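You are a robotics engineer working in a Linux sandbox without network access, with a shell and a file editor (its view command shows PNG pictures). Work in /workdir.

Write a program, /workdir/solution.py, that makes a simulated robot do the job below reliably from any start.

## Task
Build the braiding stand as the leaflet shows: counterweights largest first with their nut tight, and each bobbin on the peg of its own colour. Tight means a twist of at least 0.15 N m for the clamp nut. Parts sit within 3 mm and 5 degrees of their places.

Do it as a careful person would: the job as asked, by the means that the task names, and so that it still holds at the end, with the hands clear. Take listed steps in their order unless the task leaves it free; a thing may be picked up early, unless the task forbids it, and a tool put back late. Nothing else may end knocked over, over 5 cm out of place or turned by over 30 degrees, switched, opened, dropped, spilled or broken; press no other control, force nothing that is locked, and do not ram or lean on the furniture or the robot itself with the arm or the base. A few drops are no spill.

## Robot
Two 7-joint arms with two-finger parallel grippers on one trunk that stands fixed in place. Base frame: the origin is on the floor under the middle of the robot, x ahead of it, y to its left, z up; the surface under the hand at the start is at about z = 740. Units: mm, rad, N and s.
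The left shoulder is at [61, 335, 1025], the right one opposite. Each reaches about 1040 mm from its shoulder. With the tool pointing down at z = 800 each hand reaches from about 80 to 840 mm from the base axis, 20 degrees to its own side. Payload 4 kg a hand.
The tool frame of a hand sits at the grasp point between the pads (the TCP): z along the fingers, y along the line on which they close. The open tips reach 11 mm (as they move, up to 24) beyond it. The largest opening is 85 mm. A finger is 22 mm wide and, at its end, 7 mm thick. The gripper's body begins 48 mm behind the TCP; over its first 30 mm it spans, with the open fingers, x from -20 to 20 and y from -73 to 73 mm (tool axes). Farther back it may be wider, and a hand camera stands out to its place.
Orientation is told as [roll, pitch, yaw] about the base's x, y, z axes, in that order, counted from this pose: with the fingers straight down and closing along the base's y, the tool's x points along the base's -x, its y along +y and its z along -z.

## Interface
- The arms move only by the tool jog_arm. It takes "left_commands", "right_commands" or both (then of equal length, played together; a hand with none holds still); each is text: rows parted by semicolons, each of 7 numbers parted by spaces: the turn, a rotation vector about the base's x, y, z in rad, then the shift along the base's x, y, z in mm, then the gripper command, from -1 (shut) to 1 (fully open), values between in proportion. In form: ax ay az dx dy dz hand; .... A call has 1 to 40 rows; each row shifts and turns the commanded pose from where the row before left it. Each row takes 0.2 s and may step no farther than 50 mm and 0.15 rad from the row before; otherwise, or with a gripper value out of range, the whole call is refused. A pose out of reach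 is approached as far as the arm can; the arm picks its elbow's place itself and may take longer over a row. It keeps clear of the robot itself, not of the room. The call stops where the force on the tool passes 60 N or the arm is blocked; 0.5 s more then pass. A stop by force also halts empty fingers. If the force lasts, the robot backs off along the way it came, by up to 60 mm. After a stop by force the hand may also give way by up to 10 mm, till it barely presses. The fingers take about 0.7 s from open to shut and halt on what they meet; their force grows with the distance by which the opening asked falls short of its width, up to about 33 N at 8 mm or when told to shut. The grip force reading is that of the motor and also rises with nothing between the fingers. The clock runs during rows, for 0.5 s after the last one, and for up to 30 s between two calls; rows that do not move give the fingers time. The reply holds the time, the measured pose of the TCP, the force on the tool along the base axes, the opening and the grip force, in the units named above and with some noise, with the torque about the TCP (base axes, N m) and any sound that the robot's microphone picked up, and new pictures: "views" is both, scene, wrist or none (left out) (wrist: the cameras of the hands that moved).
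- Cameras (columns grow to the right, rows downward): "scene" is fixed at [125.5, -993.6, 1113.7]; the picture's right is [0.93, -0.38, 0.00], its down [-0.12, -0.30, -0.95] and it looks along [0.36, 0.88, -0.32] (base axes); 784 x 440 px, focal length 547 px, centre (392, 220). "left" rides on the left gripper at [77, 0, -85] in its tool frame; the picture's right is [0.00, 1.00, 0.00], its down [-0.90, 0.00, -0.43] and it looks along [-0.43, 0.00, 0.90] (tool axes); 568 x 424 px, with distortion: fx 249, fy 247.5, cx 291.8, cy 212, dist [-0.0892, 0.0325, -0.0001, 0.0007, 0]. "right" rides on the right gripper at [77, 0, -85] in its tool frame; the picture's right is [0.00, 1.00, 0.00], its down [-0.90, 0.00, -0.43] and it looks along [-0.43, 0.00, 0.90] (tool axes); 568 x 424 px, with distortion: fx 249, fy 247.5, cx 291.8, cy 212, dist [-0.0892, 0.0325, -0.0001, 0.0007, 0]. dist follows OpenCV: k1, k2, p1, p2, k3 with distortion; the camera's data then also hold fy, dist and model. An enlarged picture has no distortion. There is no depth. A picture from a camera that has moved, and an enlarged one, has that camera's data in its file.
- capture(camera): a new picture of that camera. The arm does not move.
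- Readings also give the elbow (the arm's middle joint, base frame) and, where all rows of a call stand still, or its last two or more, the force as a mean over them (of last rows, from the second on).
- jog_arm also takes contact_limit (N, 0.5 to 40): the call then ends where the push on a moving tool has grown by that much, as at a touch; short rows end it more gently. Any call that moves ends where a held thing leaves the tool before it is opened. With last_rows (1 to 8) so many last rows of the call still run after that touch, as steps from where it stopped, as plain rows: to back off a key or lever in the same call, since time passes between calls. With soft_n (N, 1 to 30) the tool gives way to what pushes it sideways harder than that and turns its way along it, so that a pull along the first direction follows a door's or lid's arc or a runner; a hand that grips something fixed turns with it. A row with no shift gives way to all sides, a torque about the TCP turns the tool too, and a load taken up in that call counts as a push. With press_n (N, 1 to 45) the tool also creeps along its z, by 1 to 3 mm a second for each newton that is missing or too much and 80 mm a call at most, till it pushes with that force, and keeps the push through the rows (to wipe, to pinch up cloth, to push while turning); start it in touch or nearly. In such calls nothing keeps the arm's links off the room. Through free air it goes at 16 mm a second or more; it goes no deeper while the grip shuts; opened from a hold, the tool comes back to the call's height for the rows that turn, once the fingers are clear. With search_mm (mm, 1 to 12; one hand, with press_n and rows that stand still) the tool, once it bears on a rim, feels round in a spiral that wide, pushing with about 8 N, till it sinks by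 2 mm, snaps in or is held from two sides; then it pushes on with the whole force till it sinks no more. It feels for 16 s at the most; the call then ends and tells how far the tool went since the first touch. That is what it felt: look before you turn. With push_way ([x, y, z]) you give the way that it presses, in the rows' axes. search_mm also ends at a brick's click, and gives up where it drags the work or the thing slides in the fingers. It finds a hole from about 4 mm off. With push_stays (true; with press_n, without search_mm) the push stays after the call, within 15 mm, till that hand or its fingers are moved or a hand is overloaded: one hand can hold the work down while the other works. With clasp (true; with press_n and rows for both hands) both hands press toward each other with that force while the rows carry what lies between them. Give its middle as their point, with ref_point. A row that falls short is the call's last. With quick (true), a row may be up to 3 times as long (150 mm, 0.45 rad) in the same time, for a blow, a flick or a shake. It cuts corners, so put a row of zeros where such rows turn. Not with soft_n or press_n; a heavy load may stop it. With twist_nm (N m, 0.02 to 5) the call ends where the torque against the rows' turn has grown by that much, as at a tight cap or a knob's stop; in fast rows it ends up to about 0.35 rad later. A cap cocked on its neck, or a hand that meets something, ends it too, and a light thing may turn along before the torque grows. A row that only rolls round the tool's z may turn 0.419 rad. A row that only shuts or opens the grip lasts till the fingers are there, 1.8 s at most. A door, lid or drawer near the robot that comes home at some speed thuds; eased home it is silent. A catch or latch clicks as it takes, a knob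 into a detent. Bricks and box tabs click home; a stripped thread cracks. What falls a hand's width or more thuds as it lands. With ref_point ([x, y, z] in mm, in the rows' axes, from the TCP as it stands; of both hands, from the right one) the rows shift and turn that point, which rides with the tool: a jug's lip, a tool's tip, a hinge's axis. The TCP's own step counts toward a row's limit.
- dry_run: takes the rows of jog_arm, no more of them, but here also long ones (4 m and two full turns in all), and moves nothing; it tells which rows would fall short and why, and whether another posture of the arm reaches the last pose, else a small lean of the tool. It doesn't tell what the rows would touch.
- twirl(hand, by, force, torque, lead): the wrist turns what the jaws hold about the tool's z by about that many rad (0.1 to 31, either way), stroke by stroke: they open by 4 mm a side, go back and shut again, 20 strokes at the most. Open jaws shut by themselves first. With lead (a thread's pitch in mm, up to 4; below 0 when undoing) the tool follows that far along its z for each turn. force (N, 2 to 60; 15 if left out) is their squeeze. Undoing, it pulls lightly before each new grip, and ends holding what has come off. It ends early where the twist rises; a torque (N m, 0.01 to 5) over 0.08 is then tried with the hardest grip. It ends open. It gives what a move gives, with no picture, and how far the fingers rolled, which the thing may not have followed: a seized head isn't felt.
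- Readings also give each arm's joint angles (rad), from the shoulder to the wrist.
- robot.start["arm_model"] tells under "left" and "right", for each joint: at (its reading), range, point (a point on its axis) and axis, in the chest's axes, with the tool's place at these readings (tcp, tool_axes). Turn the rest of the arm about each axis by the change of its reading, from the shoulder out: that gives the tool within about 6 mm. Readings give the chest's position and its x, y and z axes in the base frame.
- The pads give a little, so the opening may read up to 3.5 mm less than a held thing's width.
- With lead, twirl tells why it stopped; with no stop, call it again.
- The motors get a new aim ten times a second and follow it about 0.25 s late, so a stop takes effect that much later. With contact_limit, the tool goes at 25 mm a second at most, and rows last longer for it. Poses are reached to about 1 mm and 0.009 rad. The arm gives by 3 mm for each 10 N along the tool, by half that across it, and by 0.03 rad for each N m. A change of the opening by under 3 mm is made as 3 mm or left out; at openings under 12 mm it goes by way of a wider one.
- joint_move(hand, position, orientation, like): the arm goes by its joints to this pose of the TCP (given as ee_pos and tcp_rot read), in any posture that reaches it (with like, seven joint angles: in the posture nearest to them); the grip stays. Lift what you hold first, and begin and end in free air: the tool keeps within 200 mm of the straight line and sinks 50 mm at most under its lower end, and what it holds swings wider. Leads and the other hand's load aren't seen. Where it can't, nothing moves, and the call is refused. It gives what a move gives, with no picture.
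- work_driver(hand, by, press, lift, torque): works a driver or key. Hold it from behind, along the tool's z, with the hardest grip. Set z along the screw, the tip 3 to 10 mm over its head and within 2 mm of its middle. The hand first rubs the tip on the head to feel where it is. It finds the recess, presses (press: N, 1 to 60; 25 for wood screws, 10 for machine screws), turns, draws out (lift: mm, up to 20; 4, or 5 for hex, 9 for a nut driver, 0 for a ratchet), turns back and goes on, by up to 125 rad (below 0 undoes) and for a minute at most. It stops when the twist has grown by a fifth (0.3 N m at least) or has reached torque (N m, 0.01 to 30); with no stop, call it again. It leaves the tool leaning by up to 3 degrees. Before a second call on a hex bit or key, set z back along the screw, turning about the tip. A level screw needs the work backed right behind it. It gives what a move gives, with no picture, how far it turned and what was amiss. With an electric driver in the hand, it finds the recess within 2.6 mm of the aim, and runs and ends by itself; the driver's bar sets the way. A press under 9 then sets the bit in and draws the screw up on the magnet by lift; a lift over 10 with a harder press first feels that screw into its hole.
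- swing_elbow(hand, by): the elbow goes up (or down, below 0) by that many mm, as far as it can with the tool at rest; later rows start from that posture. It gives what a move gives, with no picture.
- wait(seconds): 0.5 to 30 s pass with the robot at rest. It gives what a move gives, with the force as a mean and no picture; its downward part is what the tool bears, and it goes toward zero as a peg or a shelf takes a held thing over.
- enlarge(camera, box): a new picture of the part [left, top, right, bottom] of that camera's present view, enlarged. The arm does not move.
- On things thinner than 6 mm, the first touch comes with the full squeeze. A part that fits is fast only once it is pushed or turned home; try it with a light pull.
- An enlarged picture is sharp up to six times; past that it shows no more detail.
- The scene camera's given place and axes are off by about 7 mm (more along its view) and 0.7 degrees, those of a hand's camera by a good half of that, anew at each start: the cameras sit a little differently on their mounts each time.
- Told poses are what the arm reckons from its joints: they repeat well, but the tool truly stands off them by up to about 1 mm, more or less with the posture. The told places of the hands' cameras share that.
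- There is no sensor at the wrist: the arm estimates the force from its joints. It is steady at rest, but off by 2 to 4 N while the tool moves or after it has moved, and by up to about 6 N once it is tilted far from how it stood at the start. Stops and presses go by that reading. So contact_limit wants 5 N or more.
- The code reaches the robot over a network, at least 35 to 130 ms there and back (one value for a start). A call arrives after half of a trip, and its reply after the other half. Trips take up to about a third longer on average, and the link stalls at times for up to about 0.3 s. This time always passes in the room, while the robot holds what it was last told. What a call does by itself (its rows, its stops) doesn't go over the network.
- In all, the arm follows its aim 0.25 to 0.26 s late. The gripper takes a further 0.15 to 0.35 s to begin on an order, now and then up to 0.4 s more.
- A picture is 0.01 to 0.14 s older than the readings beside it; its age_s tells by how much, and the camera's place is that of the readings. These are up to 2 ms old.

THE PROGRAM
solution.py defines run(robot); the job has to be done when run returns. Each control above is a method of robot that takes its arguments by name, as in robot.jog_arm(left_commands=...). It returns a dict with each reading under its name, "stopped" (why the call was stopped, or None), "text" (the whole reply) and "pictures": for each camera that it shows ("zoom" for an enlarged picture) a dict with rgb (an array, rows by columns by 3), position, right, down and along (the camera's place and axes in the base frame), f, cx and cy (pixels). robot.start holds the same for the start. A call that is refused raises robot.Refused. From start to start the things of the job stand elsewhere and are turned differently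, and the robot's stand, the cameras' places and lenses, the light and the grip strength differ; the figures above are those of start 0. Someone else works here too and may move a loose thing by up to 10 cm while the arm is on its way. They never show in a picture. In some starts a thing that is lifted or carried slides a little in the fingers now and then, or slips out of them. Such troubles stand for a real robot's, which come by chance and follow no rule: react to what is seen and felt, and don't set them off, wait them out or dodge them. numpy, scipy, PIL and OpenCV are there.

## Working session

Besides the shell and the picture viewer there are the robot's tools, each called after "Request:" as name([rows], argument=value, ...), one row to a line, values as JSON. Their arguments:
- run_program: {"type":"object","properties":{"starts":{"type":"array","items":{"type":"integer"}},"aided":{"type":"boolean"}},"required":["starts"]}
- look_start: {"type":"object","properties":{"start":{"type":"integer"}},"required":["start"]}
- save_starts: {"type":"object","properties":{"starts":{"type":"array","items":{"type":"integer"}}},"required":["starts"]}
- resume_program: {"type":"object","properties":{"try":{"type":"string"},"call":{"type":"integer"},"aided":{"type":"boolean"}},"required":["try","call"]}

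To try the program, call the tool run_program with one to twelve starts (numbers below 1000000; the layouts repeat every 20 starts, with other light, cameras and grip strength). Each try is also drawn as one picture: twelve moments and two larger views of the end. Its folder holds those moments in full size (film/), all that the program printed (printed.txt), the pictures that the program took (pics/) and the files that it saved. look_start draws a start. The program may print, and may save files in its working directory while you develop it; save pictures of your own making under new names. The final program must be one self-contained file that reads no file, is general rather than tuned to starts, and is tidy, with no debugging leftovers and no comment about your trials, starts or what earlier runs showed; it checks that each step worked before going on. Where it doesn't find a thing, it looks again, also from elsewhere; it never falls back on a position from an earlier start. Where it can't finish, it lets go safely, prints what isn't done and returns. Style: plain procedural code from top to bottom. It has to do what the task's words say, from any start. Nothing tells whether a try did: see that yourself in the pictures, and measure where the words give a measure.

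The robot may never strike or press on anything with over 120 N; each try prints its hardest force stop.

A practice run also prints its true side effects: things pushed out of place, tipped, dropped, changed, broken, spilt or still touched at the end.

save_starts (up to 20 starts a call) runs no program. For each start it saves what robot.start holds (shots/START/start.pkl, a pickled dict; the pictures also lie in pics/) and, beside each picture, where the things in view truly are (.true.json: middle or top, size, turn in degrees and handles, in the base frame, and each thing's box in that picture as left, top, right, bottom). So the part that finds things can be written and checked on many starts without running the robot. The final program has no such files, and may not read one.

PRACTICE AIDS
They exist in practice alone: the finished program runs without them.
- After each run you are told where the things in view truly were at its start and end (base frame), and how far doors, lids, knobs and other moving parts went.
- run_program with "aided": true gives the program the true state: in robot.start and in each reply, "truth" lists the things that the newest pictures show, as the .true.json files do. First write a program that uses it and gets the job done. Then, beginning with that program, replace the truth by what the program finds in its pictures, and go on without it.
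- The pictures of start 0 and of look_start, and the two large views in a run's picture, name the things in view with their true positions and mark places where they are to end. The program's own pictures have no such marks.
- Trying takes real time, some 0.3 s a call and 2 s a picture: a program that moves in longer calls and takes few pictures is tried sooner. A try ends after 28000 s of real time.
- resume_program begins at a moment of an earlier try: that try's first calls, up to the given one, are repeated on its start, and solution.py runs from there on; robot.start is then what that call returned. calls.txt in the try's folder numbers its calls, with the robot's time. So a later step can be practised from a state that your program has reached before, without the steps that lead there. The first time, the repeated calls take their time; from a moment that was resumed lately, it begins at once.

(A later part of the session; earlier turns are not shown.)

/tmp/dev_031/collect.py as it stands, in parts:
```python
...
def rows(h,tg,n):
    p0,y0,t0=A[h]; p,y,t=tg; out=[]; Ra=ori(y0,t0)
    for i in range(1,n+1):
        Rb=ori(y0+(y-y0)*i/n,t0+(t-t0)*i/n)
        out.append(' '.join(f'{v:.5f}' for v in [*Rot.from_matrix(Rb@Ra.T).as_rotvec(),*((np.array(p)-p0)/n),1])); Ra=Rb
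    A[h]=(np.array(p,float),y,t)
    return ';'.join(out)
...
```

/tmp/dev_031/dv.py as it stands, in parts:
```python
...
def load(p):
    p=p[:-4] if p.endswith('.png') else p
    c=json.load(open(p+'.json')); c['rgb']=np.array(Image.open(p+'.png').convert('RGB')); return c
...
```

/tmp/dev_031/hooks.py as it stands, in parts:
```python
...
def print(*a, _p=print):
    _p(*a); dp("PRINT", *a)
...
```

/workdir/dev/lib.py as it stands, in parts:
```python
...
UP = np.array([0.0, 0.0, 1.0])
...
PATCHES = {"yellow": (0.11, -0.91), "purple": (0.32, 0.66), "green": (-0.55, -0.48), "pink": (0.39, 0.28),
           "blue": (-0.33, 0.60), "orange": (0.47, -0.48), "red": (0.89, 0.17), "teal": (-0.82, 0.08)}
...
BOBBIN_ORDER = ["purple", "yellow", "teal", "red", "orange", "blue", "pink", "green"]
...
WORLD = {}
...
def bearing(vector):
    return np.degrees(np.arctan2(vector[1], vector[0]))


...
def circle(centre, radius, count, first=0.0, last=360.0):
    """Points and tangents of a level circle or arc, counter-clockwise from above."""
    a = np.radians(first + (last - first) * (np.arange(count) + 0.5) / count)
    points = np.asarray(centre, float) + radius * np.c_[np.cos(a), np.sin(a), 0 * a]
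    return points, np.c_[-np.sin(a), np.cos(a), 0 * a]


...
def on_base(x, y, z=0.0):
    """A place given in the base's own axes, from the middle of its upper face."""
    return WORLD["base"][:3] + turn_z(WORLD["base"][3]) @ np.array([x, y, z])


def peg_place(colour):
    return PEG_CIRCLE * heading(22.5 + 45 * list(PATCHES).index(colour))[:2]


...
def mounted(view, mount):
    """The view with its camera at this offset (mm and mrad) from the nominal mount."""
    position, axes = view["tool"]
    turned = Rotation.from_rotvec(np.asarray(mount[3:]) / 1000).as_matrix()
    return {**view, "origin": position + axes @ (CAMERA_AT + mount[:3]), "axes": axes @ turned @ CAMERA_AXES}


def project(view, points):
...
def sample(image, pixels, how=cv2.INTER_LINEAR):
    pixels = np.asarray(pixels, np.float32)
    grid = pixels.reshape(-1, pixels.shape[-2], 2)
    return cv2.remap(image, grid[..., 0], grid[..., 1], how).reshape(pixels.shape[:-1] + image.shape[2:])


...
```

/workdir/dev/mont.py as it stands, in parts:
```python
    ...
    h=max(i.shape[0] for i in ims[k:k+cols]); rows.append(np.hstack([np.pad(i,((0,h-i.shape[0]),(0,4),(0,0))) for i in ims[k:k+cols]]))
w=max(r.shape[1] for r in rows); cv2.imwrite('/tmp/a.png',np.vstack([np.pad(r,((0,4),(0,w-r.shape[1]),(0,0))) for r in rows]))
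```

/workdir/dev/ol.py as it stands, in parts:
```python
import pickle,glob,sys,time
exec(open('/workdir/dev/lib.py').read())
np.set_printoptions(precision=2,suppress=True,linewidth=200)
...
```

Request:
run_program(starts=[100,101,102,103,104,105,106,107,108,109,110,116])

```text
start 100: the program ran to its end; ended at 1099 s after 406 calls; force stops 0; side effects: none; picture: runs/032_start100/film.png
truly, at the start (base frame, mm): round stand base middle [440.0, -85.0, 776.0], turned -90.0 degrees; largest counterweight middle [507.0, -518.0, 744.0], turned 157.0 degrees; large counterweight middle [424.0, -431.0, 744.0], turned 141.0 degrees; small counterweight middle [269.0, -208.0, 744.0], turned 11.0 degrees; smallest counterweight middle [413.0, -353.0, 744.0], turned 20.0 degrees; stand leg middle [569.0, -261.0, 835.0], turned -89.0 degrees; stand leg middle [570.0, -315.0, 835.0], turned -89.0 degrees; stand leg middle [571.0, -369.0, 835.0], turned -89.0 degrees; stand leg middle [571.0, -423.0, 835.0], turned -89.0 degrees; leg rail middle [442.0, -269.0, 747.0], turned -112.0 degrees; leg rail middle [408.0, -543.0, 747.0], turned 66.0 degrees; weighted bobbin middle [539.0, 84.0, 759.0], turned -15.0 degrees; weighted bobbin middle [354.0, 286.0, 759.0], turned -175.0 degrees; weighted bobbin middle [306.0, 458.0, 759.0], turned -111.0 degrees; weighted bobbin middle [290.0, 191.0, 759.0], turned 125.0 degrees; weighted bobbin middle [458.0, 93.0, 759.0], turned 58.0 degrees
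truly, at the end (base frame, mm): round stand base middle [440.0, -85.0, 776.0], turned -90.0 degrees; largest counterweight middle [439.0, -85.0, 768.0], turned 155.0 degrees; large counterweight middle [440.0, -85.0, 777.0], turned 145.0 degrees; small counterweight middle [440.0, -85.0, 786.0], turned 5.0 degrees; smallest counterweight middle [440.0, -85.0, 795.0], turned 20.0 degrees; stand leg middle [406.0, -43.0, 840.0], turned -79.0 degrees; stand leg middle [473.0, -127.0, 840.0], turned -89.0 degrees; stand leg middle [407.0, -127.0, 840.0], turned -83.0 degrees; stand leg middle [472.0, -43.0, 840.0], turned -89.0 degrees; leg rail middle [439.0, -43.0, 856.0], turned -90.0 degrees; leg rail middle [439.0, -127.0, 856.0], turned 90.0 degrees; weighted bobbin middle [477.0, -175.0, 783.0], turned -65.0 degrees; weighted bobbin middle [531.0, -123.0, 783.0], turned -153.0 degrees; weighted bobbin middle [530.0, -48.0, 783.0], turned -121.0 degrees; weighted bobbin middle [477.0, 6.0, 783.0], turned -155.0 degrees; weighted bobbin middle [403.0, 6.0, 783.0], turned -81.0 degrees
The braiding stand is built.

start 101: the program ran to its end; ended at 1164 s after 415 calls; force stops 0; side effects: none; picture: runs/032_start101/film.png
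truly, at the start (base frame, mm): round stand base middle [480.0, -31.0, 776.0], turned -88.0 degrees; largest counterweight middle [376.0, -220.0, 744.0], turned 46.0 degrees; large counterweight middle [440.0, -496.0, 744.0], turned 10.0 degrees; small counterweight middle [409.0, -308.0, 744.0], turned 79.0 degrees; smallest counterweight middle [307.0, -293.0, 744.0], turned 32.0 degrees; stand leg middle [573.0, -215.0, 835.0], turned -89.0 degrees; stand leg middle [574.0, -269.0, 835.0], turned -89.0 degrees; stand leg middle [574.0, -323.0, 835.0], turned -89.0 degrees; stand leg middle [575.0, -377.0, 835.0], turned -89.0 degrees; leg rail middle [567.0, -511.0, 747.0], turned 45.0 degrees; leg rail middle [351.0, -385.0, 747.0], turned 122.0 degrees; weighted bobbin middle [321.0, 147.0, 759.0], turned -56.0 degrees; weighted bobbin middle [301.0, 428.0, 759.0], turned 175.0 degrees; weighted bobbin middle [300.0, 213.0, 759.0], turned -37.0 degrees; weighted bobbin middle [400.0, 482.0, 759.0], turned -108.0 degrees; weighted bobbin middle [399.0, 394.0, 759.0], turned 159.0 degrees
truly, at the end (base frame, mm): round stand base middle [479.0, -31.0, 776.0], turned -88.0 degrees; largest counterweight middle [480.0, -31.0, 768.0], turned 43.0 degrees; large counterweight middle [479.0, -31.0, 777.0], turned 22.0 degrees; small counterweight middle [479.0, -31.0, 786.0], turned 81.0 degrees; smallest counterweight middle [479.0, -32.0, 795.0], turned 26.0 degrees; stand leg middle [511.0, 12.0, 840.0], turned -84.0 degrees; stand leg middle [514.0, -72.0, 840.0], turned -82.0 degrees; stand leg middle [445.0, 9.0, 840.0], turned -88.0 degrees; stand leg middle [448.0, -75.0, 840.0], turned -87.0 degrees; leg rail middle [478.0, 11.0, 856.0], turned 92.0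 degrees; leg rail middle [481.0, -73.0, 856.0], turned 92.0 degrees; weighted bobbin middle [521.0, -120.0, 783.0], turned -114.0 degrees; weighted bobbin middle [572.0, -66.0, 783.0], turned -163.0 degrees; weighted bobbin middle [568.0, 10.0, 783.0], turned -35.0 degrees; weighted bobbin middle [514.0, 61.0, 783.0], turned 23.0 degrees; weighted bobbin middle [439.0, 58.0, 783.0], turned -54.0 degrees
large weight: the fingers shut to 0.0 mm on the large weight
purple bobbin: the bobbin has left the fingers
The braiding stand is built.

start 102: the program ran to its end; ended at 1172 s after 465 calls; force stops 0; side effects: none; picture: runs/032_start102/film.png
truly, at the start (base frame, mm): round stand base middle [582.0, -94.0, 776.0], turned -88.0 degrees; largest counterweight middle [459.0, -279.0, 744.0], turned 34.0 degrees; large counterweight middle [553.0, -274.0, 744.0], turned 122.0 degrees; small counterweight middle [447.0, -445.0, 744.0], turned -101.0 degrees; smallest counterweight middle [631.0, -268.0, 744.0], turned 41.0 degrees; stand leg middle [739.0, -273.0, 835.0], turned -92.0 degrees; stand leg middle [737.0, -327.0, 835.0], turned -92.0 degrees; stand leg middle [736.0, -381.0, 835.0], turned -92.0 degrees; stand leg middle [734.0, -435.0, 835.0], turned -92.0 degrees; leg rail middle [528.0, -555.0, 747.0], turned -32.0 degrees; leg rail middle [599.0, -354.0, 747.0], turned -109.0 degrees; weighted bobbin middle [748.0, 10.0, 759.0], turned 174.0 degrees; weighted bobbin middle [494.0, 183.0, 759.0], turned 41.0 degrees; weighted bobbin middle [668.0, 341.0, 759.0], turned 155.0 degrees; weighted bobbin middle [564.0, 100.0, 759.0], turned 66.0 degrees; weighted bobbin middle [555.0, 340.0, 759.0], turned -173.0 degrees
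truly, at the end (base frame, mm): round stand base middle [582.0, -94.0, 776.0], turned -88.0 degrees; largest counterweight middle [582.0, -94.0, 768.0], turned 37.0 degrees; large counterweight middle [582.0, -93.0, 777.0], turned 124.0 degrees; small counterweight middle [582.0, -94.0, 786.0], turned -102.0 degrees; smallest counterweight middle [582.0, -94.0, 795.0], turned 42.0 degrees; stand leg middle [551.0, -137.0, 840.0], turned -90.0 degrees; stand leg middle [547.0, -53.0, 840.0], turned -90.0 degrees; stand leg middle [614.0, -50.0, 840.0], turned -90.0 degrees; stand leg middle [616.0, -135.0, 840.0], turned -89.0 degrees; leg rail middle [583.0, -135.0, 856.0], turned -88.0 degrees; leg rail middle [581.0, -51.0, 856.0], turned -88.0 degrees; weighted bobbin middle [623.0, -183.0, 783.0], turned -144.0 degrees; weighted bobbin middle [674.0, -128.0, 783.0], turned 26.0 degrees; weighted bobbin middle [672.0, -53.0, 783.0], turned 40.0 degrees; weighted bobbin middle [617.0, -1.0, 783.0], turned 128.0 degrees; weighted bobbin middle [541.0, -4.0, 783.0], turned 29.0 degrees
largest weight: the fingers shut to 14.4 mm on the largest weight
teal bobbin: the left arm has no free way to [ 490.  500. 1085.]
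teal bobbin: the bobbin has left the fingers
top: the top has left the fingers
The braiding stand is built.

start 103: the program ran to its end; ended at 1092 s after 398 calls; force stops 0; side effects: none; picture: runs/032_start103/film.png
truly, at the start (base frame, mm): round stand base middle [524.0, -96.0, 776.0], turned -91.0 degrees; largest counterweight middle [541.0, -505.0, 744.0], turned -178.0 degrees; large counterweight middle [351.0, -450.0, 744.0], turned 156.0 degrees; small counterweight middle [409.0, -280.0, 744.0], turned -20.0 degrees; smallest counterweight middle [423.0, -396.0, 744.0], turned 54.0 degrees; stand leg middle [639.0, -290.0, 835.0], turned -72.0 degrees; stand leg middle [656.0, -341.0, 835.0], turned -72.0 degrees; stand leg middle [672.0, -392.0, 835.0], turned -72.0 degrees; stand leg middle [689.0, -444.0, 835.0], turned -72.0 degrees; leg rail middle [422.0, -546.0, 747.0], turned -99.0 degrees; leg rail middle [521.0, -349.0, 747.0], turned 94.0 degrees; weighted bobbin middle [699.0, -13.0, 759.0], turned 4.0 degrees; weighted bobbin middle [370.0, 341.0, 759.0], turned -1.0 degrees; weighted bobbin middle [320.0, 208.0, 759.0], turned -148.0 degrees; weighted bobbin middle [538.0, 183.0, 759.0], turned 33.0 degrees; weighted bobbin middle [452.0, 96.0, 759.0], turned -63.0 degrees
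truly, at the end (base frame, mm): round stand base middle [523.0, -97.0, 776.0], turned -91.0 degrees; largest counterweight middle [523.0, -97.0, 768.0], turned 175.0 degrees; large counterweight middle [523.0, -97.0, 777.0], turned 155.0 degrees; small counterweight middle [523.0, -97.0, 786.0], turned -20.0 degrees; smallest counterweight middle [524.0, -97.0, 795.0], turned 51.0 degrees; stand leg middle [557.0, -55.0, 840.0], turned -73.0 degrees; stand leg middle [555.0, -139.0, 840.0], turned -72.0 degrees; stand leg middle [491.0, -54.0, 840.0], turned -72.0 degrees; stand leg middle [490.0, -138.0, 840.0], turned -72.0 degrees; leg rail middle [523.0, -139.0, 856.0], turned -91.0 degrees; leg rail middle [524.0, -55.0, 856.0], turned 89.0 degrees; weighted bobbin middle [559.0, -188.0, 783.0], turned 24.0 degrees; weighted bobbin middle [613.0, -136.0, 783.0], turned 33.0 degrees; weighted bobbin middle [614.0, -61.0, 783.0], turned -110.0 degrees; weighted bobbin middle [562.0, -7.0, 783.0], turned 93.0 degrees; weighted bobbin middle [487.0, -6.0, 783.0], turned -14.0 degrees
red bobbin: the bobbin has left the fingers
The braiding stand is built.

start 104: the program ran to its end; ended at 1261 s after 482 calls; force stops 0; side effects: none; picture: runs/032_start104/film.png
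truly, at the start (base frame, mm): round stand base middle [498.0, -55.0, 776.0], turned 176.0 degrees; largest counterweight middle [399.0, -351.0, 744.0], turned 170.0 degrees; large counterweight middle [419.0, -505.0, 744.0], turned 74.0 degrees; small counterweight middle [403.0, -261.0, 744.0], turned 85.0 degrees; smallest counterweight middle [355.0, -443.0, 744.0], turned 88.0 degrees; stand leg middle [695.0, -131.0, 835.0], turned -88.0 degrees; stand leg middle [697.0, -185.0, 835.0], turned -88.0 degrees; stand leg middle [698.0, -239.0, 835.0], turned -88.0 degrees; stand leg middle [700.0, -293.0, 835.0], turned -88.0 degrees; leg rail middle [521.0, -479.0, 747.0], turned -63.0 degrees; leg rail middle [589.0, -296.0, 747.0], turned -170.0 degrees; weighted bobbin middle [439.0, 168.0, 759.0], turned 142.0 degrees; weighted bobbin middle [466.0, 294.0, 759.0], turned 7.0 degrees; weighted bobbin middle [480.0, 477.0, 759.0], turned 96.0 degrees; weighted bobbin middle [604.0, 423.0, 759.0], turned -64.0 degrees; weighted bobbin middle [508.0, 129.0, 759.0], turned 19.0 degrees
truly, at the end (base frame, mm): round stand base middle [498.0, -55.0, 776.0], turned 176.0 degrees; largest counterweight middle [498.0, -56.0, 768.0], turned 175.0 degrees; large counterweight middle [498.0, -55.0, 777.0], turned 76.0 degrees; small counterweight middle [498.0, -56.0, 786.0], turned 88.0 degrees; smallest counterweight middle [498.0, -56.0, 795.0], turned 90.0 degrees; stand leg middle [458.0, -19.0, 840.0], turned -88.0 degrees; stand leg middle [453.0, -85.0, 840.0], turned -88.0 degrees; stand leg middle [537.0, -91.0, 840.0], turned -73.0 degrees; stand leg middle [542.0, -25.0, 840.0], turned -90.0 degrees; leg rail middle [456.0, -52.0, 856.0], turned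 -4.0 degrees; leg rail middle [540.0, -58.0, 856.0], turned 176.0 degrees; weighted bobbin middle [405.0, -87.0, 783.0], turned 22.0 degrees; weighted bobbin middle [454.0, -143.0, 783.0], turned -68.0 degrees; weighted bobbin middle [529.0, -148.0, 783.0], turned -7.0 degrees; weighted bobbin middle [586.0, -99.0, 783.0], turned -63.0 degrees; weighted bobbin middle [590.0, -24.0, 783.0], turned 75.0 degrees
smallest weight: the smallest weight has left the fingers
yellow bobbin: the bobbin has left the fingers
top: the top has left the fingers
The braiding stand is built.

start 105: the program ran to its end; ended at 1149 s after 451 calls; force stops 0; side effects: none; picture: runs/032_start105/film.png
truly, at the start (base frame, mm): round stand base middle [483.0, -4.0, 776.0], turned -167.0 degrees; largest counterweight middle [319.0, -274.0, 744.0], turned -121.0 degrees; large counterweight middle [470.0, -287.0, 744.0], turned -58.0 degrees; small counterweight middle [356.0, -421.0, 744.0], turned -175.0 degrees; smallest counterweight middle [385.0, -520.0, 744.0], turned 24.0 degrees; stand leg middle [562.0, -207.0, 835.0], turned -94.0 degrees; stand leg middle [558.0, -260.0, 835.0], turned -94.0 degrees; stand leg middle [554.0, -314.0, 835.0], turned -94.0 degrees; stand leg middle [550.0, -368.0, 835.0], turned -94.0 degrees; leg rail middle [489.0, -474.0, 747.0], turned -137.0 degrees; leg rail middle [348.0, -194.0, 747.0], turned -99.0 degrees; weighted bobbin middle [346.0, 339.0, 759.0], turned -72.0 degrees; weighted bobbin middle [391.0, 504.0, 759.0], turned 146.0 degrees; weighted bobbin middle [403.0, 410.0, 759.0], turned 47.0 degrees; weighted bobbin middle [308.0, 457.0, 759.0], turned -131.0 degrees; weighted bobbin middle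 [257.0, 184.0, 759.0], turned -178.0 degrees
truly, at the end (base frame, mm): round stand base middle [483.0, -4.0, 776.0], turned -167.0 degrees; largest counterweight middle [483.0, -5.0, 768.0], turned -118.0 degrees; large counterweight middle [483.0, -4.0, 777.0], turned -55.0 degrees; small counterweight middle [483.0, -4.0, 786.0], turned -175.0 degrees; smallest counterweight middle [483.0, -4.0, 795.0], turned 22.0 degrees; stand leg middle [531.0, -28.0, 840.0], turned -92.0 degrees; stand leg middle [449.0, -46.0, 840.0], turned -96.0 degrees; stand leg middle [517.0, 37.0, 840.0], turned -97.0 degrees; stand leg middle [435.0, 18.0, 840.0], turned -97.0 degrees; leg rail middle [524.0, 5.0, 856.0], turned -167.0 degrees; leg rail middle [442.0, -14.0, 856.0], turned -168.0 degrees; weighted bobbin middle [403.0, -61.0, 783.0], turned 170.0 degrees; weighted bobbin middle [466.0, -101.0, 783.0], turned 88.0 degrees; weighted bobbin middle [540.0, -85.0, 783.0], turned 122.0 degrees; weighted bobbin middle [580.0, -22.0, 783.0], turned -123.0 degrees; weighted bobbin middle [563.0, 52.0, 783.0], turned -135.0 degrees
The braiding stand is built.

start 106: the program ran to its end; ended at 1115 s after 391 calls; force stops 0; side effects: none; picture: runs/032_start106/film.png
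truly, at the start (base frame, mm): round stand base middle [533.0, 70.0, 776.0], turned -93.0 degrees; largest counterweight middle [544.0, -180.0, 744.0], turned 15.0 degrees; large counterweight middle [378.0, -384.0, 744.0], turned 35.0 degrees; small counterweight middle [398.0, -184.0, 744.0], turned 101.0 degrees; smallest counterweight middle [396.0, -111.0, 744.0], turned -91.0 degrees; stand leg middle [647.0, -111.0, 835.0], turned -91.0 degrees; stand leg middle [646.0, -164.0, 835.0], turned -91.0 degrees; stand leg middle [645.0, -218.0, 835.0], turned -91.0 degrees; stand leg middle [643.0, -272.0, 835.0], turned -91.0 degrees; leg rail middle [409.0, -273.0, 747.0], turned 93.0 degrees; leg rail middle [633.0, -354.0, 747.0], turned -74.0 degrees; weighted bobbin middle [502.0, 585.0, 759.0], turned -122.0 degrees; weighted bobbin middle [360.0, 401.0, 759.0], turned -175.0 degrees; weighted bobbin middle [530.0, 471.0, 759.0], turned -59.0 degrees; weighted bobbin middle [340.0, 84.0, 759.0], turned -172.0 degrees; weighted bobbin middle [474.0, 353.0, 759.0], turned 152.0 degrees
truly, at the end (base frame, mm): round stand base middle [533.0, 70.0, 776.0], turned -93.0 degrees; largest counterweight middle [534.0, 71.0, 768.0], turned 17.0 degrees; large counterweight middle [533.0, 70.0, 777.0], turned 37.0 degrees; small counterweight middle [533.0, 70.0, 786.0], turned 102.0 degrees; smallest counterweight middle [533.0, 70.0, 795.0], turned -89.0 degrees; stand leg middle [564.0, 27.0, 840.0], turned -90.0 degrees; stand leg middle [503.0, 114.0, 840.0], turned -90.0 degrees; stand leg middle [498.0, 30.0, 840.0], turned -90.0 degrees; leg rail middle [531.0, 28.0, 856.0], turned 87.0 degrees; leg rail middle [536.0, 112.0, 856.0], turned -94.0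 degrees; weighted bobbin middle [565.0, -23.0, 783.0], turned 120.0 degrees; weighted bobbin middle [576.0, 159.0, 783.0], turned -115.0 degrees; weighted bobbin middle [501.0, 163.0, 783.0], turned -27.0 degrees; weighted bobbin middle [445.0, 113.0, 783.0], turned 40.0 degrees; weighted bobbin middle [441.0, 38.0, 783.0], turned -35.0 degrees; weighted bobbin middle [490.0, -18.0, 783.0], turned -58.0 degrees
The braiding stand is built.

start 107: the program ran to its end; ended at 1181 s after 449 calls; force stops 0; side effects: none; picture: runs/032_start107/film.png
truly, at the start (base frame, mm): round stand base middle [496.0, -86.0, 776.0], turned -90.0 degrees; largest counterweight middle [484.0, -447.0, 744.0], turned 146.0 degrees; large counterweight middle [318.0, -425.0, 744.0], turned -11.0 degrees; small counterweight middle [327.0, -236.0, 744.0], turned 46.0 degrees; smallest counterweight middle [331.0, -334.0, 744.0], turned -96.0 degrees; stand leg middle [635.0, -299.0, 835.0], turned -94.0 degrees; stand leg middle [631.0, -353.0, 835.0], turned -94.0 degrees; stand leg middle [627.0, -407.0, 835.0], turned -94.0 degrees; stand leg middle [624.0, -460.0, 835.0], turned -94.0 degrees; leg rail middle [478.0, -543.0, 747.0], turned 51.0 degrees; leg rail middle [437.0, -301.0, 747.0], turned 66.0 degrees; weighted bobbin middle [354.0, 123.0, 759.0], turned 134.0 degrees; weighted bobbin middle [323.0, 35.0, 759.0], turned -87.0 degrees; weighted bobbin middle [326.0, 191.0, 759.0], turned 141.0 degrees; weighted bobbin middle [381.0, 293.0, 759.0], turned 3.0 degrees; weighted bobbin middle [388.0, 371.0, 759.0], turned -154.0 degrees
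truly, at the end (base frame, mm): round stand base middle [496.0, -86.0, 776.0], turned -90.0 degrees; largest counterweight middle [496.0, -85.0, 768.0], turned 145.0 degrees; large counterweight middle [496.0, -85.0, 777.0], turned -12.0 degrees; small counterweight middle [496.0, -85.0, 786.0], turned 47.0 degrees; smallest counterweight middle [496.0, -85.0, 795.0], turned -113.0 degrees; stand leg middle [529.0, -44.0, 840.0], turned -69.0 degrees; stand leg middle [529.0, -128.0, 840.0], turned -94.0 degrees; stand leg middle [463.0, -44.0, 840.0], turned -92.0 degrees; stand leg middle [463.0, -128.0, 840.0], turned -94.0 degrees; leg rail middle [496.0, -128.0, 856.0], turned 90.0 degrees; leg rail middle [496.0, -43.0, 856.0], turned 90.0 degrees; weighted bobbin middle [533.0, -176.0, 783.0], turned 89.0 degrees; weighted bobbin middle [587.0, -123.0, 783.0], turned -97.0 degrees; weighted bobbin middle [587.0, -49.0, 783.0], turned 134.0 degrees; weighted bobbin middle [534.0, 5.0, 783.0], turned 37.0 degrees; weighted bobbin middle [459.0, 5.0, 783.0], turned 14.0 degrees
smallest weight: the smallest weight has left the fingers
leg 3: the leg has left the fingers
green bobbin: the bobbin has left the fingers
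green bobbin: the bobbin has left the fingers
The braiding stand is built.

start 108: the program ran to its end; ended at 1101 s after 404 calls; force stops 0; side effects: none; picture: runs/032_start108/film.png
truly, at the start (base frame, mm): round stand base middle [540.0, -85.0, 776.0], turned -90.0 degrees; largest counterweight middle [522.0, -485.0, 744.0], turned -5.0 degrees; large counterweight middle [566.0, -400.0, 744.0], turned -106.0 degrees; small counterweight middle [409.0, -525.0, 744.0], turned 57.0 degrees; smallest counterweight middle [740.0, -295.0, 744.0], turned -131.0 degrees; stand leg middle [660.0, -299.0, 835.0], turned -91.0 degrees; stand leg middle [659.0, -353.0, 835.0], turned -91.0 degrees; stand leg middle [657.0, -407.0, 835.0], turned -91.0 degrees; stand leg middle [656.0, -461.0, 835.0], turned -91.0 degrees; leg rail middle [415.0, -284.0, 747.0], turned -96.0 degrees; leg rail middle [400.0, -391.0, 747.0], turned -112.0 degrees; weighted bobbin middle [471.0, 81.0, 759.0], turned 176.0 degrees; weighted bobbin middle [461.0, 151.0, 759.0], turned 167.0 degrees; weighted bobbin middle [435.0, 310.0, 759.0], turned -155.0 degrees; weighted bobbin middle [516.0, 353.0, 759.0], turned 58.0 degrees; weighted bobbin middle [398.0, 204.0, 759.0], turned -58.0 degrees
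truly, at the end (base frame, mm): round stand base middle [540.0, -85.0, 776.0], turned -90.0 degrees; largest counterweight middle [540.0, -85.0, 768.0], turned -5.0 degrees; large counterweight middle [540.0, -85.0, 777.0], turned -100.0 degrees; small counterweight middle [540.0, -85.0, 786.0], turned 57.0 degrees; smallest counterweight middle [540.0, -85.0, 795.0], turned -131.0 degrees; stand leg middle [573.0, -43.0, 840.0], turned -91.0 degrees; stand leg middle [573.0, -127.0, 840.0], turned -91.0 degrees; stand leg middle [507.0, -43.0, 840.0], turned -91.0 degrees; stand leg middle [507.0, -127.0, 840.0], turned -92.0 degrees; leg rail middle [540.0, -127.0, 856.0], turned -90.0 degrees; weighted bobbin middle [578.0, -175.0, 783.0], turned 127.0 degrees; weighted bobbin middle [631.0, -122.0, 783.0], turned 172.0 degrees; weighted bobbin middle [631.0, -47.0, 783.0], turned 174.0 degrees; weighted bobbin middle [578.0, 6.0, 783.0], turned 118.0 degrees; weighted bobbin middle [503.0, 6.0, 783.0], turned 62.0 degrees; weighted bobbin middle [450.0, -48.0, 783.0], turned -16.0 degrees
nut: the fingers shut to 0.0 mm on the nut
The braiding stand is built.

start 109: the program ran to its end; ended at 1094 s after 434 calls; force stops 0; side effects: none; picture: runs/032_start109/film.png
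truly, at the start (base frame, mm): round stand base middle [506.0, 82.0, 776.0], turned -89.0 degrees; largest counterweight middle [639.0, -333.0, 744.0], turned -117.0 degrees; large counterweight middle [441.0, -335.0, 744.0], turned 40.0 degrees; small counterweight middle [519.0, -369.0, 744.0], turned 111.0 degrees; smallest counterweight middle [462.0, -106.0, 744.0], turned -24.0 degrees; stand leg middle [621.0, -91.0, 835.0], turned -82.0 degrees; stand leg middle [628.0, -145.0, 835.0], turned -82.0 degrees; stand leg middle [636.0, -198.0, 835.0], turned -82.0 degrees; stand leg middle [643.0, -252.0, 835.0], turned -82.0 degrees; leg rail middle [478.0, -252.0, 747.0], turned -70.0 degrees; leg rail middle [314.0, 15.0, 747.0], turned -164.0 degrees; weighted bobbin middle [429.0, 356.0, 759.0], turned 90.0 degrees; weighted bobbin middle [366.0, 259.0, 759.0], turned 146.0 degrees; weighted bobbin middle [430.0, 531.0, 759.0], turned 19.0 degrees; weighted bobbin middle [347.0, 521.0, 759.0], turned -146.0 degrees; weighted bobbin middle [607.0, 572.0, 759.0], turned 49.0 degrees
truly, at the end (base frame, mm): round stand base middle [506.0, 81.0, 776.0], turned -89.0 degrees; largest counterweight middle [506.0, 82.0, 768.0], turned -116.0 degrees; large counterweight middle [505.0, 82.0, 777.0], turned 42.0 degrees; small counterweight middle [506.0, 82.0, 786.0], turned 115.0 degrees; smallest counterweight middle [506.0, 82.0, 795.0], turned -24.0 degrees; stand leg middle [539.0, 40.0, 840.0], turned -79.0 degrees; stand leg middle [472.0, 123.0, 840.0], turned -81.0 degrees; stand leg middle [473.0, 39.0, 840.0], turned -81.0 degrees; leg rail middle [506.0, 39.0, 856.0], turned -89.0 degrees; leg rail middle [505.0, 124.0, 856.0], turned -89.0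 degrees; weighted bobbin middle [545.0, -9.0, 783.0], turned 55.0 degrees; weighted bobbin middle [597.0, 45.0, 783.0], turned 122.0 degrees; weighted bobbin middle [596.0, 120.0, 783.0], turned -103.0 degrees; weighted bobbin middle [542.0, 172.0, 783.0], turned -85.0 degrees; weighted bobbin middle [467.0, 171.0, 783.0], turned -126.0 degrees; weighted bobbin middle [415.0, 118.0, 783.0], turned 9.0 degrees
orange bobbin: the fingers shut to 0.0 mm on the orange bobbin
The braiding stand is built.

start 110: the program ran to its end; ended at 1344 s after 474 calls; force stops 0; side effects: none; picture: runs/032_start110/film.png
truly, at the start (base frame, mm): round stand base middle [679.0, -16.0, 776.0], turned -84.0 degrees; largest counterweight middle [557.0, -537.0, 744.0], turned -52.0 degrees; large counterweight middle [467.0, -189.0, 744.0], turned -155.0 degrees; small counterweight middle [570.0, -437.0, 744.0], turned -39.0 degrees; smallest counterweight middle [512.0, -355.0, 744.0], turned -129.0 degrees; stand leg middle [712.0, -272.0, 835.0], turned -92.0 degrees; stand leg middle [710.0, -326.0, 835.0], turned -92.0 degrees; stand leg middle [708.0, -380.0, 835.0], turned -92.0 degrees; stand leg middle [707.0, -434.0, 835.0], turned -92.0 degrees; leg rail middle [586.0, -339.0, 747.0], turned -4.0 degrees; leg rail middle [639.0, -226.0, 747.0], turned -6.0 degrees; weighted bobbin middle [500.0, 297.0, 759.0], turned -121.0 degrees; weighted bobbin middle [525.0, 234.0, 759.0], turned -110.0 degrees; weighted bobbin middle [479.0, 128.0, 759.0], turned -35.0 degrees; weighted bobbin middle [566.0, 294.0, 759.0], turned -87.0 degrees; weighted bobbin middle [687.0, 442.0, 759.0], turned -77.0 degrees
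truly, at the end (base frame, mm): round stand base middle [679.0, -16.0, 776.0], turned -84.0 degrees; stand leg middle [650.0, -62.0, 840.0], turned -90.0 degrees; leg rail middle [684.0, -58.0, 856.0], turned -84.0 degrees; weighted bobbin middle [726.0, -102.0, 783.0], turned -110.0 degrees; weighted bobbin middle [765.0, 31.0, 783.0], turned -21.0 degrees; weighted bobbin middle [706.0, 78.0, 783.0], turned -20.0 degrees; weighted bobbin middle [632.0, 70.0, 783.0], turned -45.0 degrees; weighted bobbin middle [585.0, 12.0, 783.0], turned 83.0 degrees; weighted bobbin middle [593.0, -63.0, 783.0], turned -171.0 degrees; weighted bobbin middle [651.0, -110.0, 783.0], turned 61.0 degrees; ring top middle [679.0, -16.0, 928.0], turned -84.0 degrees; leg block middle [709.0, -353.0, 749.0], turned -92.0 degrees
large weight: the large weight has left the fingers
rail 2: the fingers shut to 0.0 mm on the rail 2
The braiding stand is built.

start 116: the program ran to its end; ended at 1087 s after 398 calls; force stops 0; side effects: none; picture: runs/032_start116/film.png
truly, at the start (base frame, mm): round stand base middle [615.0, 85.0, 776.0], turned -178.0 degrees; largest counterweight middle [544.0, -272.0, 744.0], turned 18.0 degrees; large counterweight middle [409.0, -116.0, 744.0], turned 110.0 degrees; small counterweight middle [617.0, -342.0, 744.0], turned -99.0 degrees; smallest counterweight middle [601.0, -94.0, 744.0], turned -106.0 degrees; stand leg middle [743.0, -139.0, 835.0], turned -107.0 degrees; stand leg middle [728.0, -191.0, 835.0], turned -107.0 degrees; stand leg middle [712.0, -242.0, 835.0], turned -107.0 degrees; stand leg middle [697.0, -294.0, 835.0], turned -107.0 degrees; leg rail middle [453.0, -304.0, 747.0], turned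 -30.0 degrees; leg rail middle [531.0, -157.0, 747.0], turned 9.0 degrees; weighted bobbin middle [770.0, 291.0, 759.0], turned 105.0 degrees; weighted bobbin middle [450.0, 130.0, 759.0], turned -92.0 degrees; weighted bobbin middle [387.0, 316.0, 759.0], turned 119.0 degrees; weighted bobbin middle [437.0, 456.0, 759.0], turned 44.0 degrees; weighted bobbin middle [548.0, 551.0, 759.0], turned -92.0 degrees
truly, at the end (base frame, mm): round stand base middle [614.0, 85.0, 776.0], turned -178.0 degrees; stand leg middle [571.0, 116.0, 840.0], turned -94.0 degrees; stand leg middle [573.0, 50.0, 840.0], turned -105.0 degrees; stand leg middle [657.0, 53.0, 840.0], turned -105.0 degrees; leg rail middle [572.0, 84.0, 856.0], turned 2.0 degrees; leg rail middle [656.0, 86.0, 856.0], turned 1.0 degrees; weighted bobbin middle [525.0, 44.0, 783.0], turned 57.0 degrees; weighted bobbin middle [579.0, -7.0, 783.0], turned -90.0 degrees; weighted bobbin middle [654.0, -5.0, 783.0], turned -22.0 degrees; weighted bobbin middle [705.0, 50.0, 783.0], turned 49.0 degrees; weighted bobbin middle [703.0, 125.0, 783.0], turned -5.0 degrees; weighted bobbin middle [649.0, 177.0, 783.0], turned -175.0 degrees; weighted bobbin middle [574.0, 174.0, 783.0], turned -9.0 degrees; weighted bobbin middle [522.0, 120.0, 783.0], turned -158.0 degrees; ring top middle [614.0, 84.0, 928.0], turned 2.0 degrees
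The braiding stand is built.
```

```bash
cd /workdir; ls runs/032_start100 runs/032_start100/film; grep -i twirl runs/032_start100/calls.txt | cut -c1-300; ls runs/032_start100/pics | tail -5; python3 -c "
import cv2; print(cv2.imread('runs/032_start100/film.png').shape)"
```

```text
runs/032_start100:
calls.txt
film
film.png
pics
printed.txt
solution.py

runs/032_start100/film:
00_0s.png
01_30s.png
02_60s.png
03_106s.png
04_138s.png
05_189s.png
06_252s.png
07_442s.png
08_547s.png
09_681s.png
10_888s.png
11_1099s.png
113 330.6 s twirl
114 402.8 s twirl
115 442.0 s twirl
437_left.png
441_left.json
441_left.png
450_left.json
450_left.png
(1000, 1280, 3)
```

View /workdir/runs/032_start102/film.png

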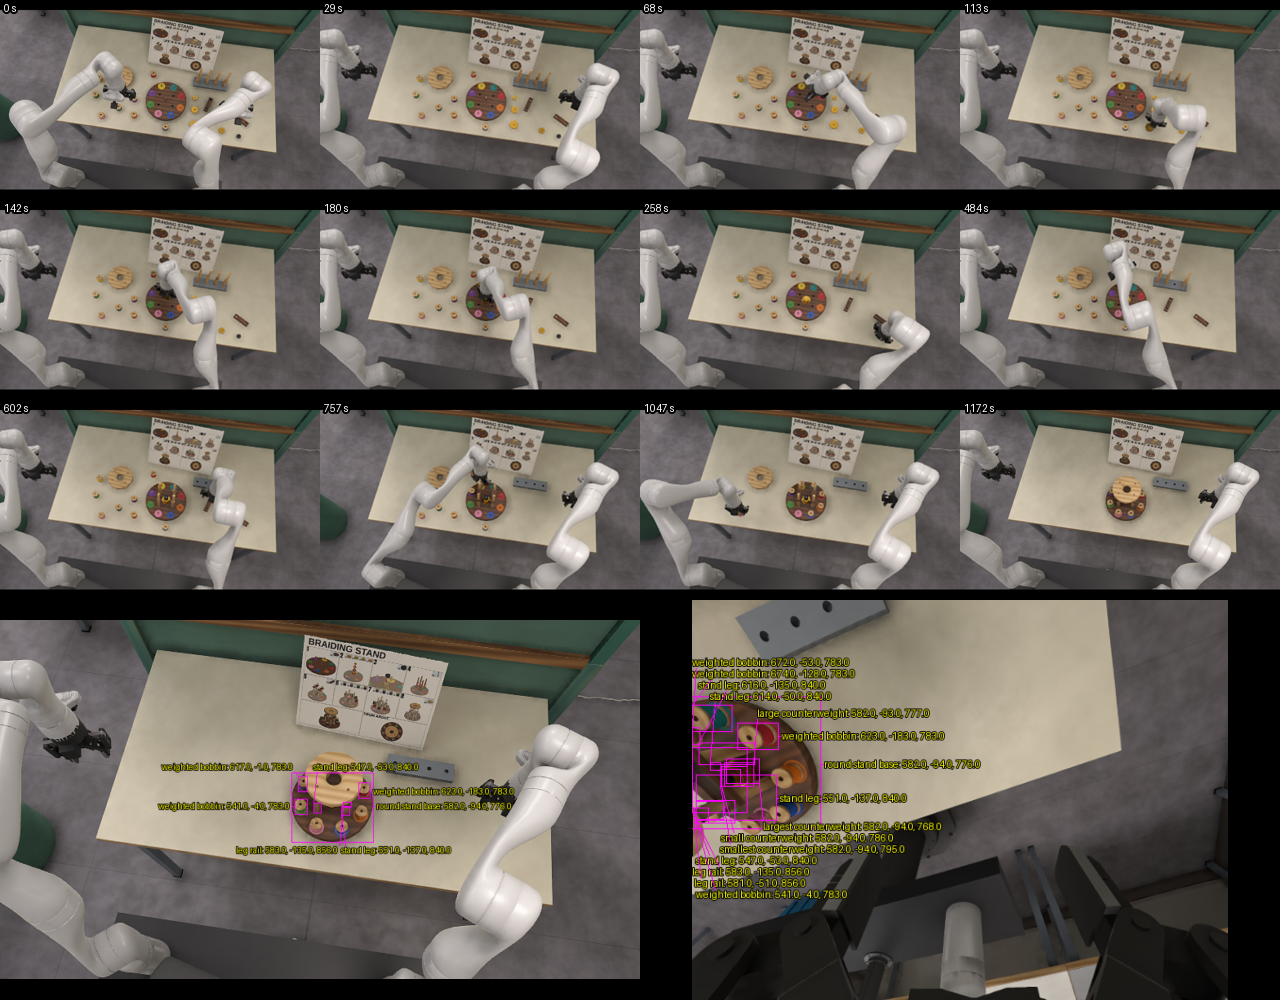

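```bash
cd /workdir; cat > dev/ends.py <<'EOF'
import sys,glob,cv2,numpy as np
ims=[]
for d in sorted(glob.glob('/workdir/runs/'+sys.argv[1]+'_*')):
    im=cv2.imread(sorted(glob.glob(d+'/film/*.png'))[-1]); h,w=im.shape[:2]
    b,g,r=np.moveaxis(im.astype(float),2,0)
    m=((r>g*1.15)&(r>b*1.25)&(r<170)).astype(np.float32); m[:int(h*.33)]=0; m[int(h*.75):]=0; m[:,:int(w*.3)]=0; m[:,int(w*.72):]=0
    s=cv2.blur(m,(int(w*.09),int(w*.07))); y,x=np.unravel_index(s.argmax(),s.shape); R=int(w*.1); y-=int(R*.2)
    c=cv2.resize(im[y-R:y+R,x-R:x+R],(390,390),interpolation=cv2.INTER_CUBIC); c=(255*(c/255.)**.8).astype(np.uint8)
    cv2.putText(c,d.split('start')[1],(5,20),0,.7,(0,0,255),2); ims.append(c)
while len(ims)%4: ims.append(ims[0]*0)
cv2.imwrite('/tmp/a.png',np.vstack([np.hstack(ims[k:k+4]) for k in range(0,len(ims),4)])); print(h,w)
EOF
python3 dev/ends.py 032
```

```text
400 640
```

View /tmp/a.png

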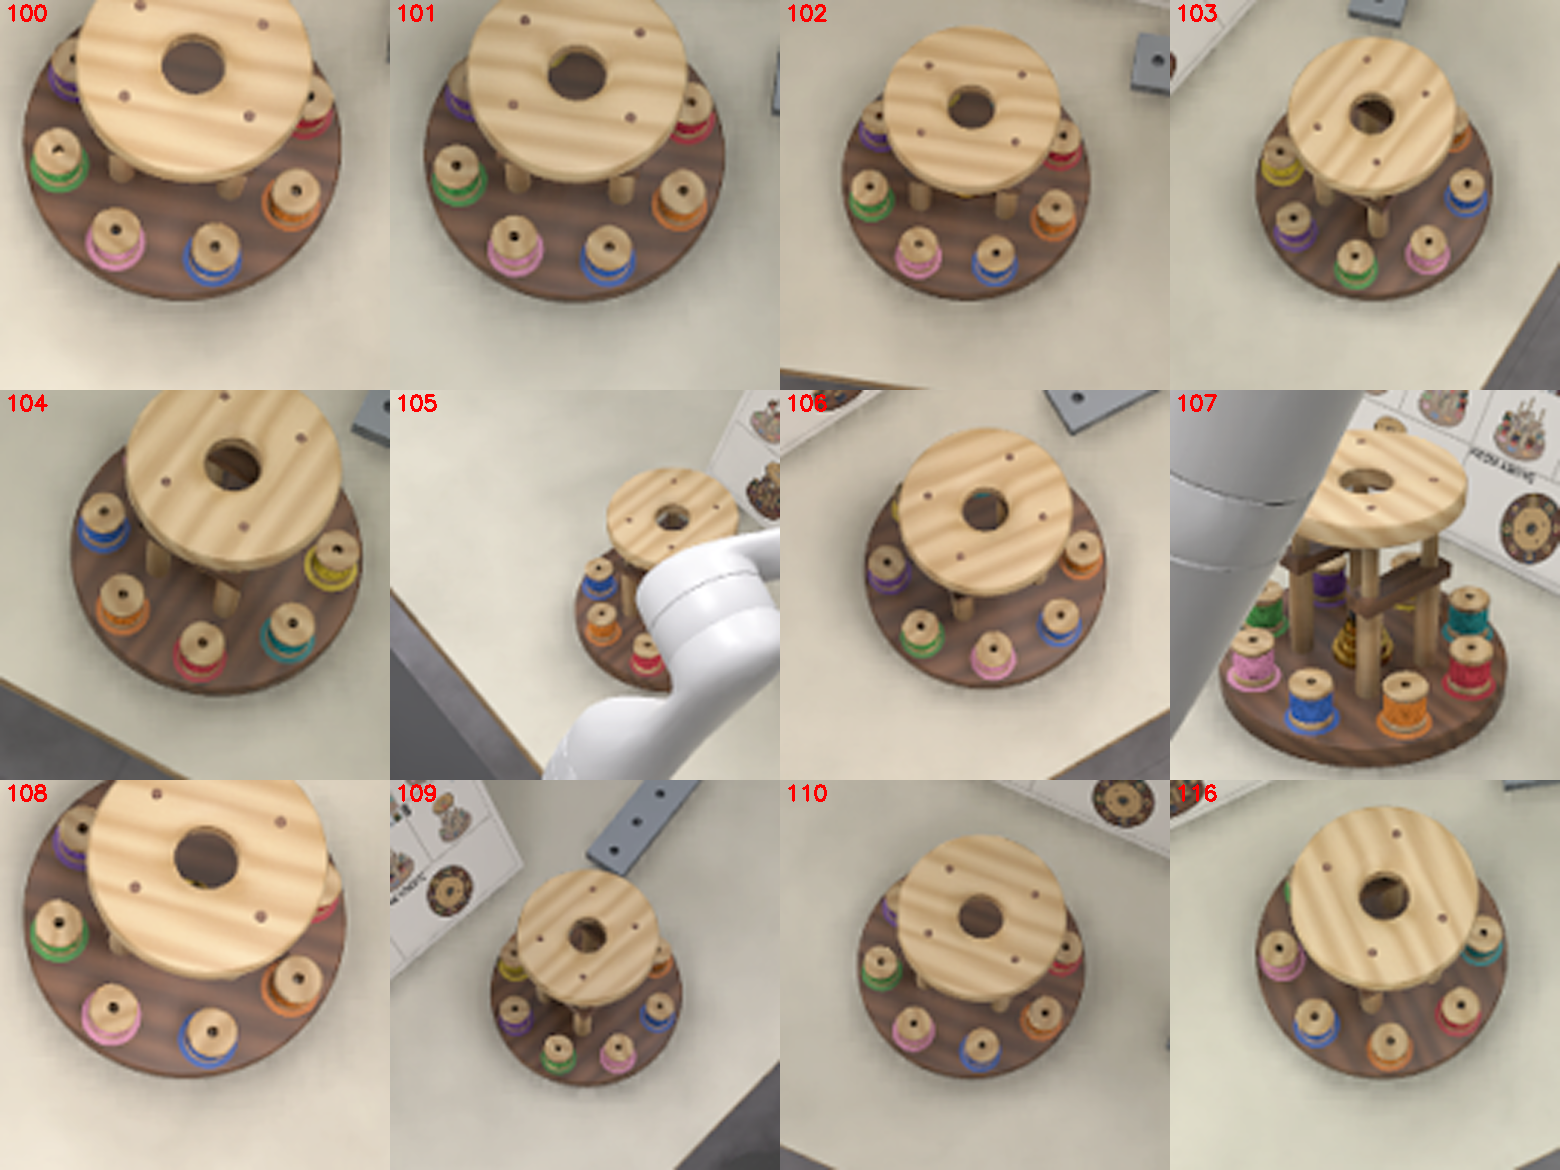

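```bash
cd /workdir; cat runs/032_start100/pics/450_left.json | head -c 900; echo; cat > dev/pegs.py <<'EOF'
import sys,glob,json,cv2,numpy as np
exec(open('/workdir/dev/lib.py').read())
bases=eval(sys.argv[2]); rows=[]
for s,(x,y,yaw) in bases.items():
    WORLD['base']=np.array([x,y,764.,yaw+90]); best={}
    fs=sorted(glob.glob(f'/workdir/runs/{sys.argv[1]}_start{s}/pics/*.png'))
    for f in fs[len(fs)//2:]:
        j=json.load(open(f[:-3]+'json')); im=cv2.imread(f)
        v={'origin':np.array(j['position']),'axes':np.array([j['right'],j['down'],j['along']]).T,'f':j['f'],'fy':j.get('fy',j['f']),'cx':j['cx'],'cy':j['cy'],'dist':j.get('dist',[0]*5)}
        hsv=cv2.cvtColor(im,cv2.COLOR_BGR2HSV).astype(np.float32); L=np.log(im.astype(np.float32)+8)
        for c in PATCHES:
            foot=on_base(*peg_place(c)); ray=v['origin']-foot; d=np.linalg.norm(ray); ang=np.hypot(*ray[:2])/d
            p=project(v,(foot+15*UP)[None])[0]; R=int(42*v['f']/(-ray@v['axes'][:,2]).clip(20))
            if not (R<p[0]<568-R and R<p[1]<424-R) or d>330: continue
            top=sample(L,project(v,circle(foot+38*UP,11,16)[0])); hole=sample(L,project(v,circle(foot+38*UP,1.0,4)[0]))
            t=bearing(ray); side=sample(L,project(v,np.vstack([circle(foot+z*UP,17,5,t-40,t+40)[0] for z in (12,18)])))
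            wood=(abs(top[:,2]-top[:,1]-0.2)<0.13).mean()*(top[:,1].min()>4.5)*(top[:,1].std()<0.12)
            col=np.linalg.norm(np.median(side-side[:,1:2],0)-np.median(top-top[:,1:2],0))
            sc=wood*min(col,.4)*min(ang,.5)*(side[:,1].std()<0.25)*(side.max(1).min()>3.9)*(top[:,1].mean()-hole[:,1].mean()>0.05)
            if sc>best.get(c,(0,))[0]: best[c]=(sc,cv2.resize(im[int(p[1])-R:int(p[1])+R,int(p[0])-R:int(p[0])+R],(120,120),interpolation=cv2.INTER_CUBIC))
    row=np.hstack([best.get(c,(0,np.zeros((120,120,3),np.uint8)))[1] for c in BOBBIN_ORDER]); row=(255*(row/255.)**.8).astype(np.uint8)
    cv2.putText(row,str(s),(2,14),0,.5,(0,0,255),2); rows.append(row)
cv2.imwrite('/tmp/a.png',np.vstack(rows))
EOF
python3 dev/pegs.py 032 "{100:(440,-85,-90),101:(479,-31,-88),102:(582,-94,-88),103:(523,-97,-91),104:(498,-55,176),105:(483,-4,-167),106:(533,70,-93),107:(496,-86,-90),108:(540,-85,-90),109:(506,81,-89),110:(679,-16,-84),116:(614,85,-178)}"
```

```text
{"position": [433.1, 5.0, 1068.6], "right": [0.8693, -0.4944, 0.0066], "down": [-0.4487, -0.7832, 0.4304], "along": [-0.2077, -0.3771, -0.9026], "f": 249.0, "cx": 291.8, "cy": 212.0, "fy": 247.5, "dist": [-0.0892, 0.0325, -0.0001, 0.0007, 0], "model": "radial", "age_s": 0.017}
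```

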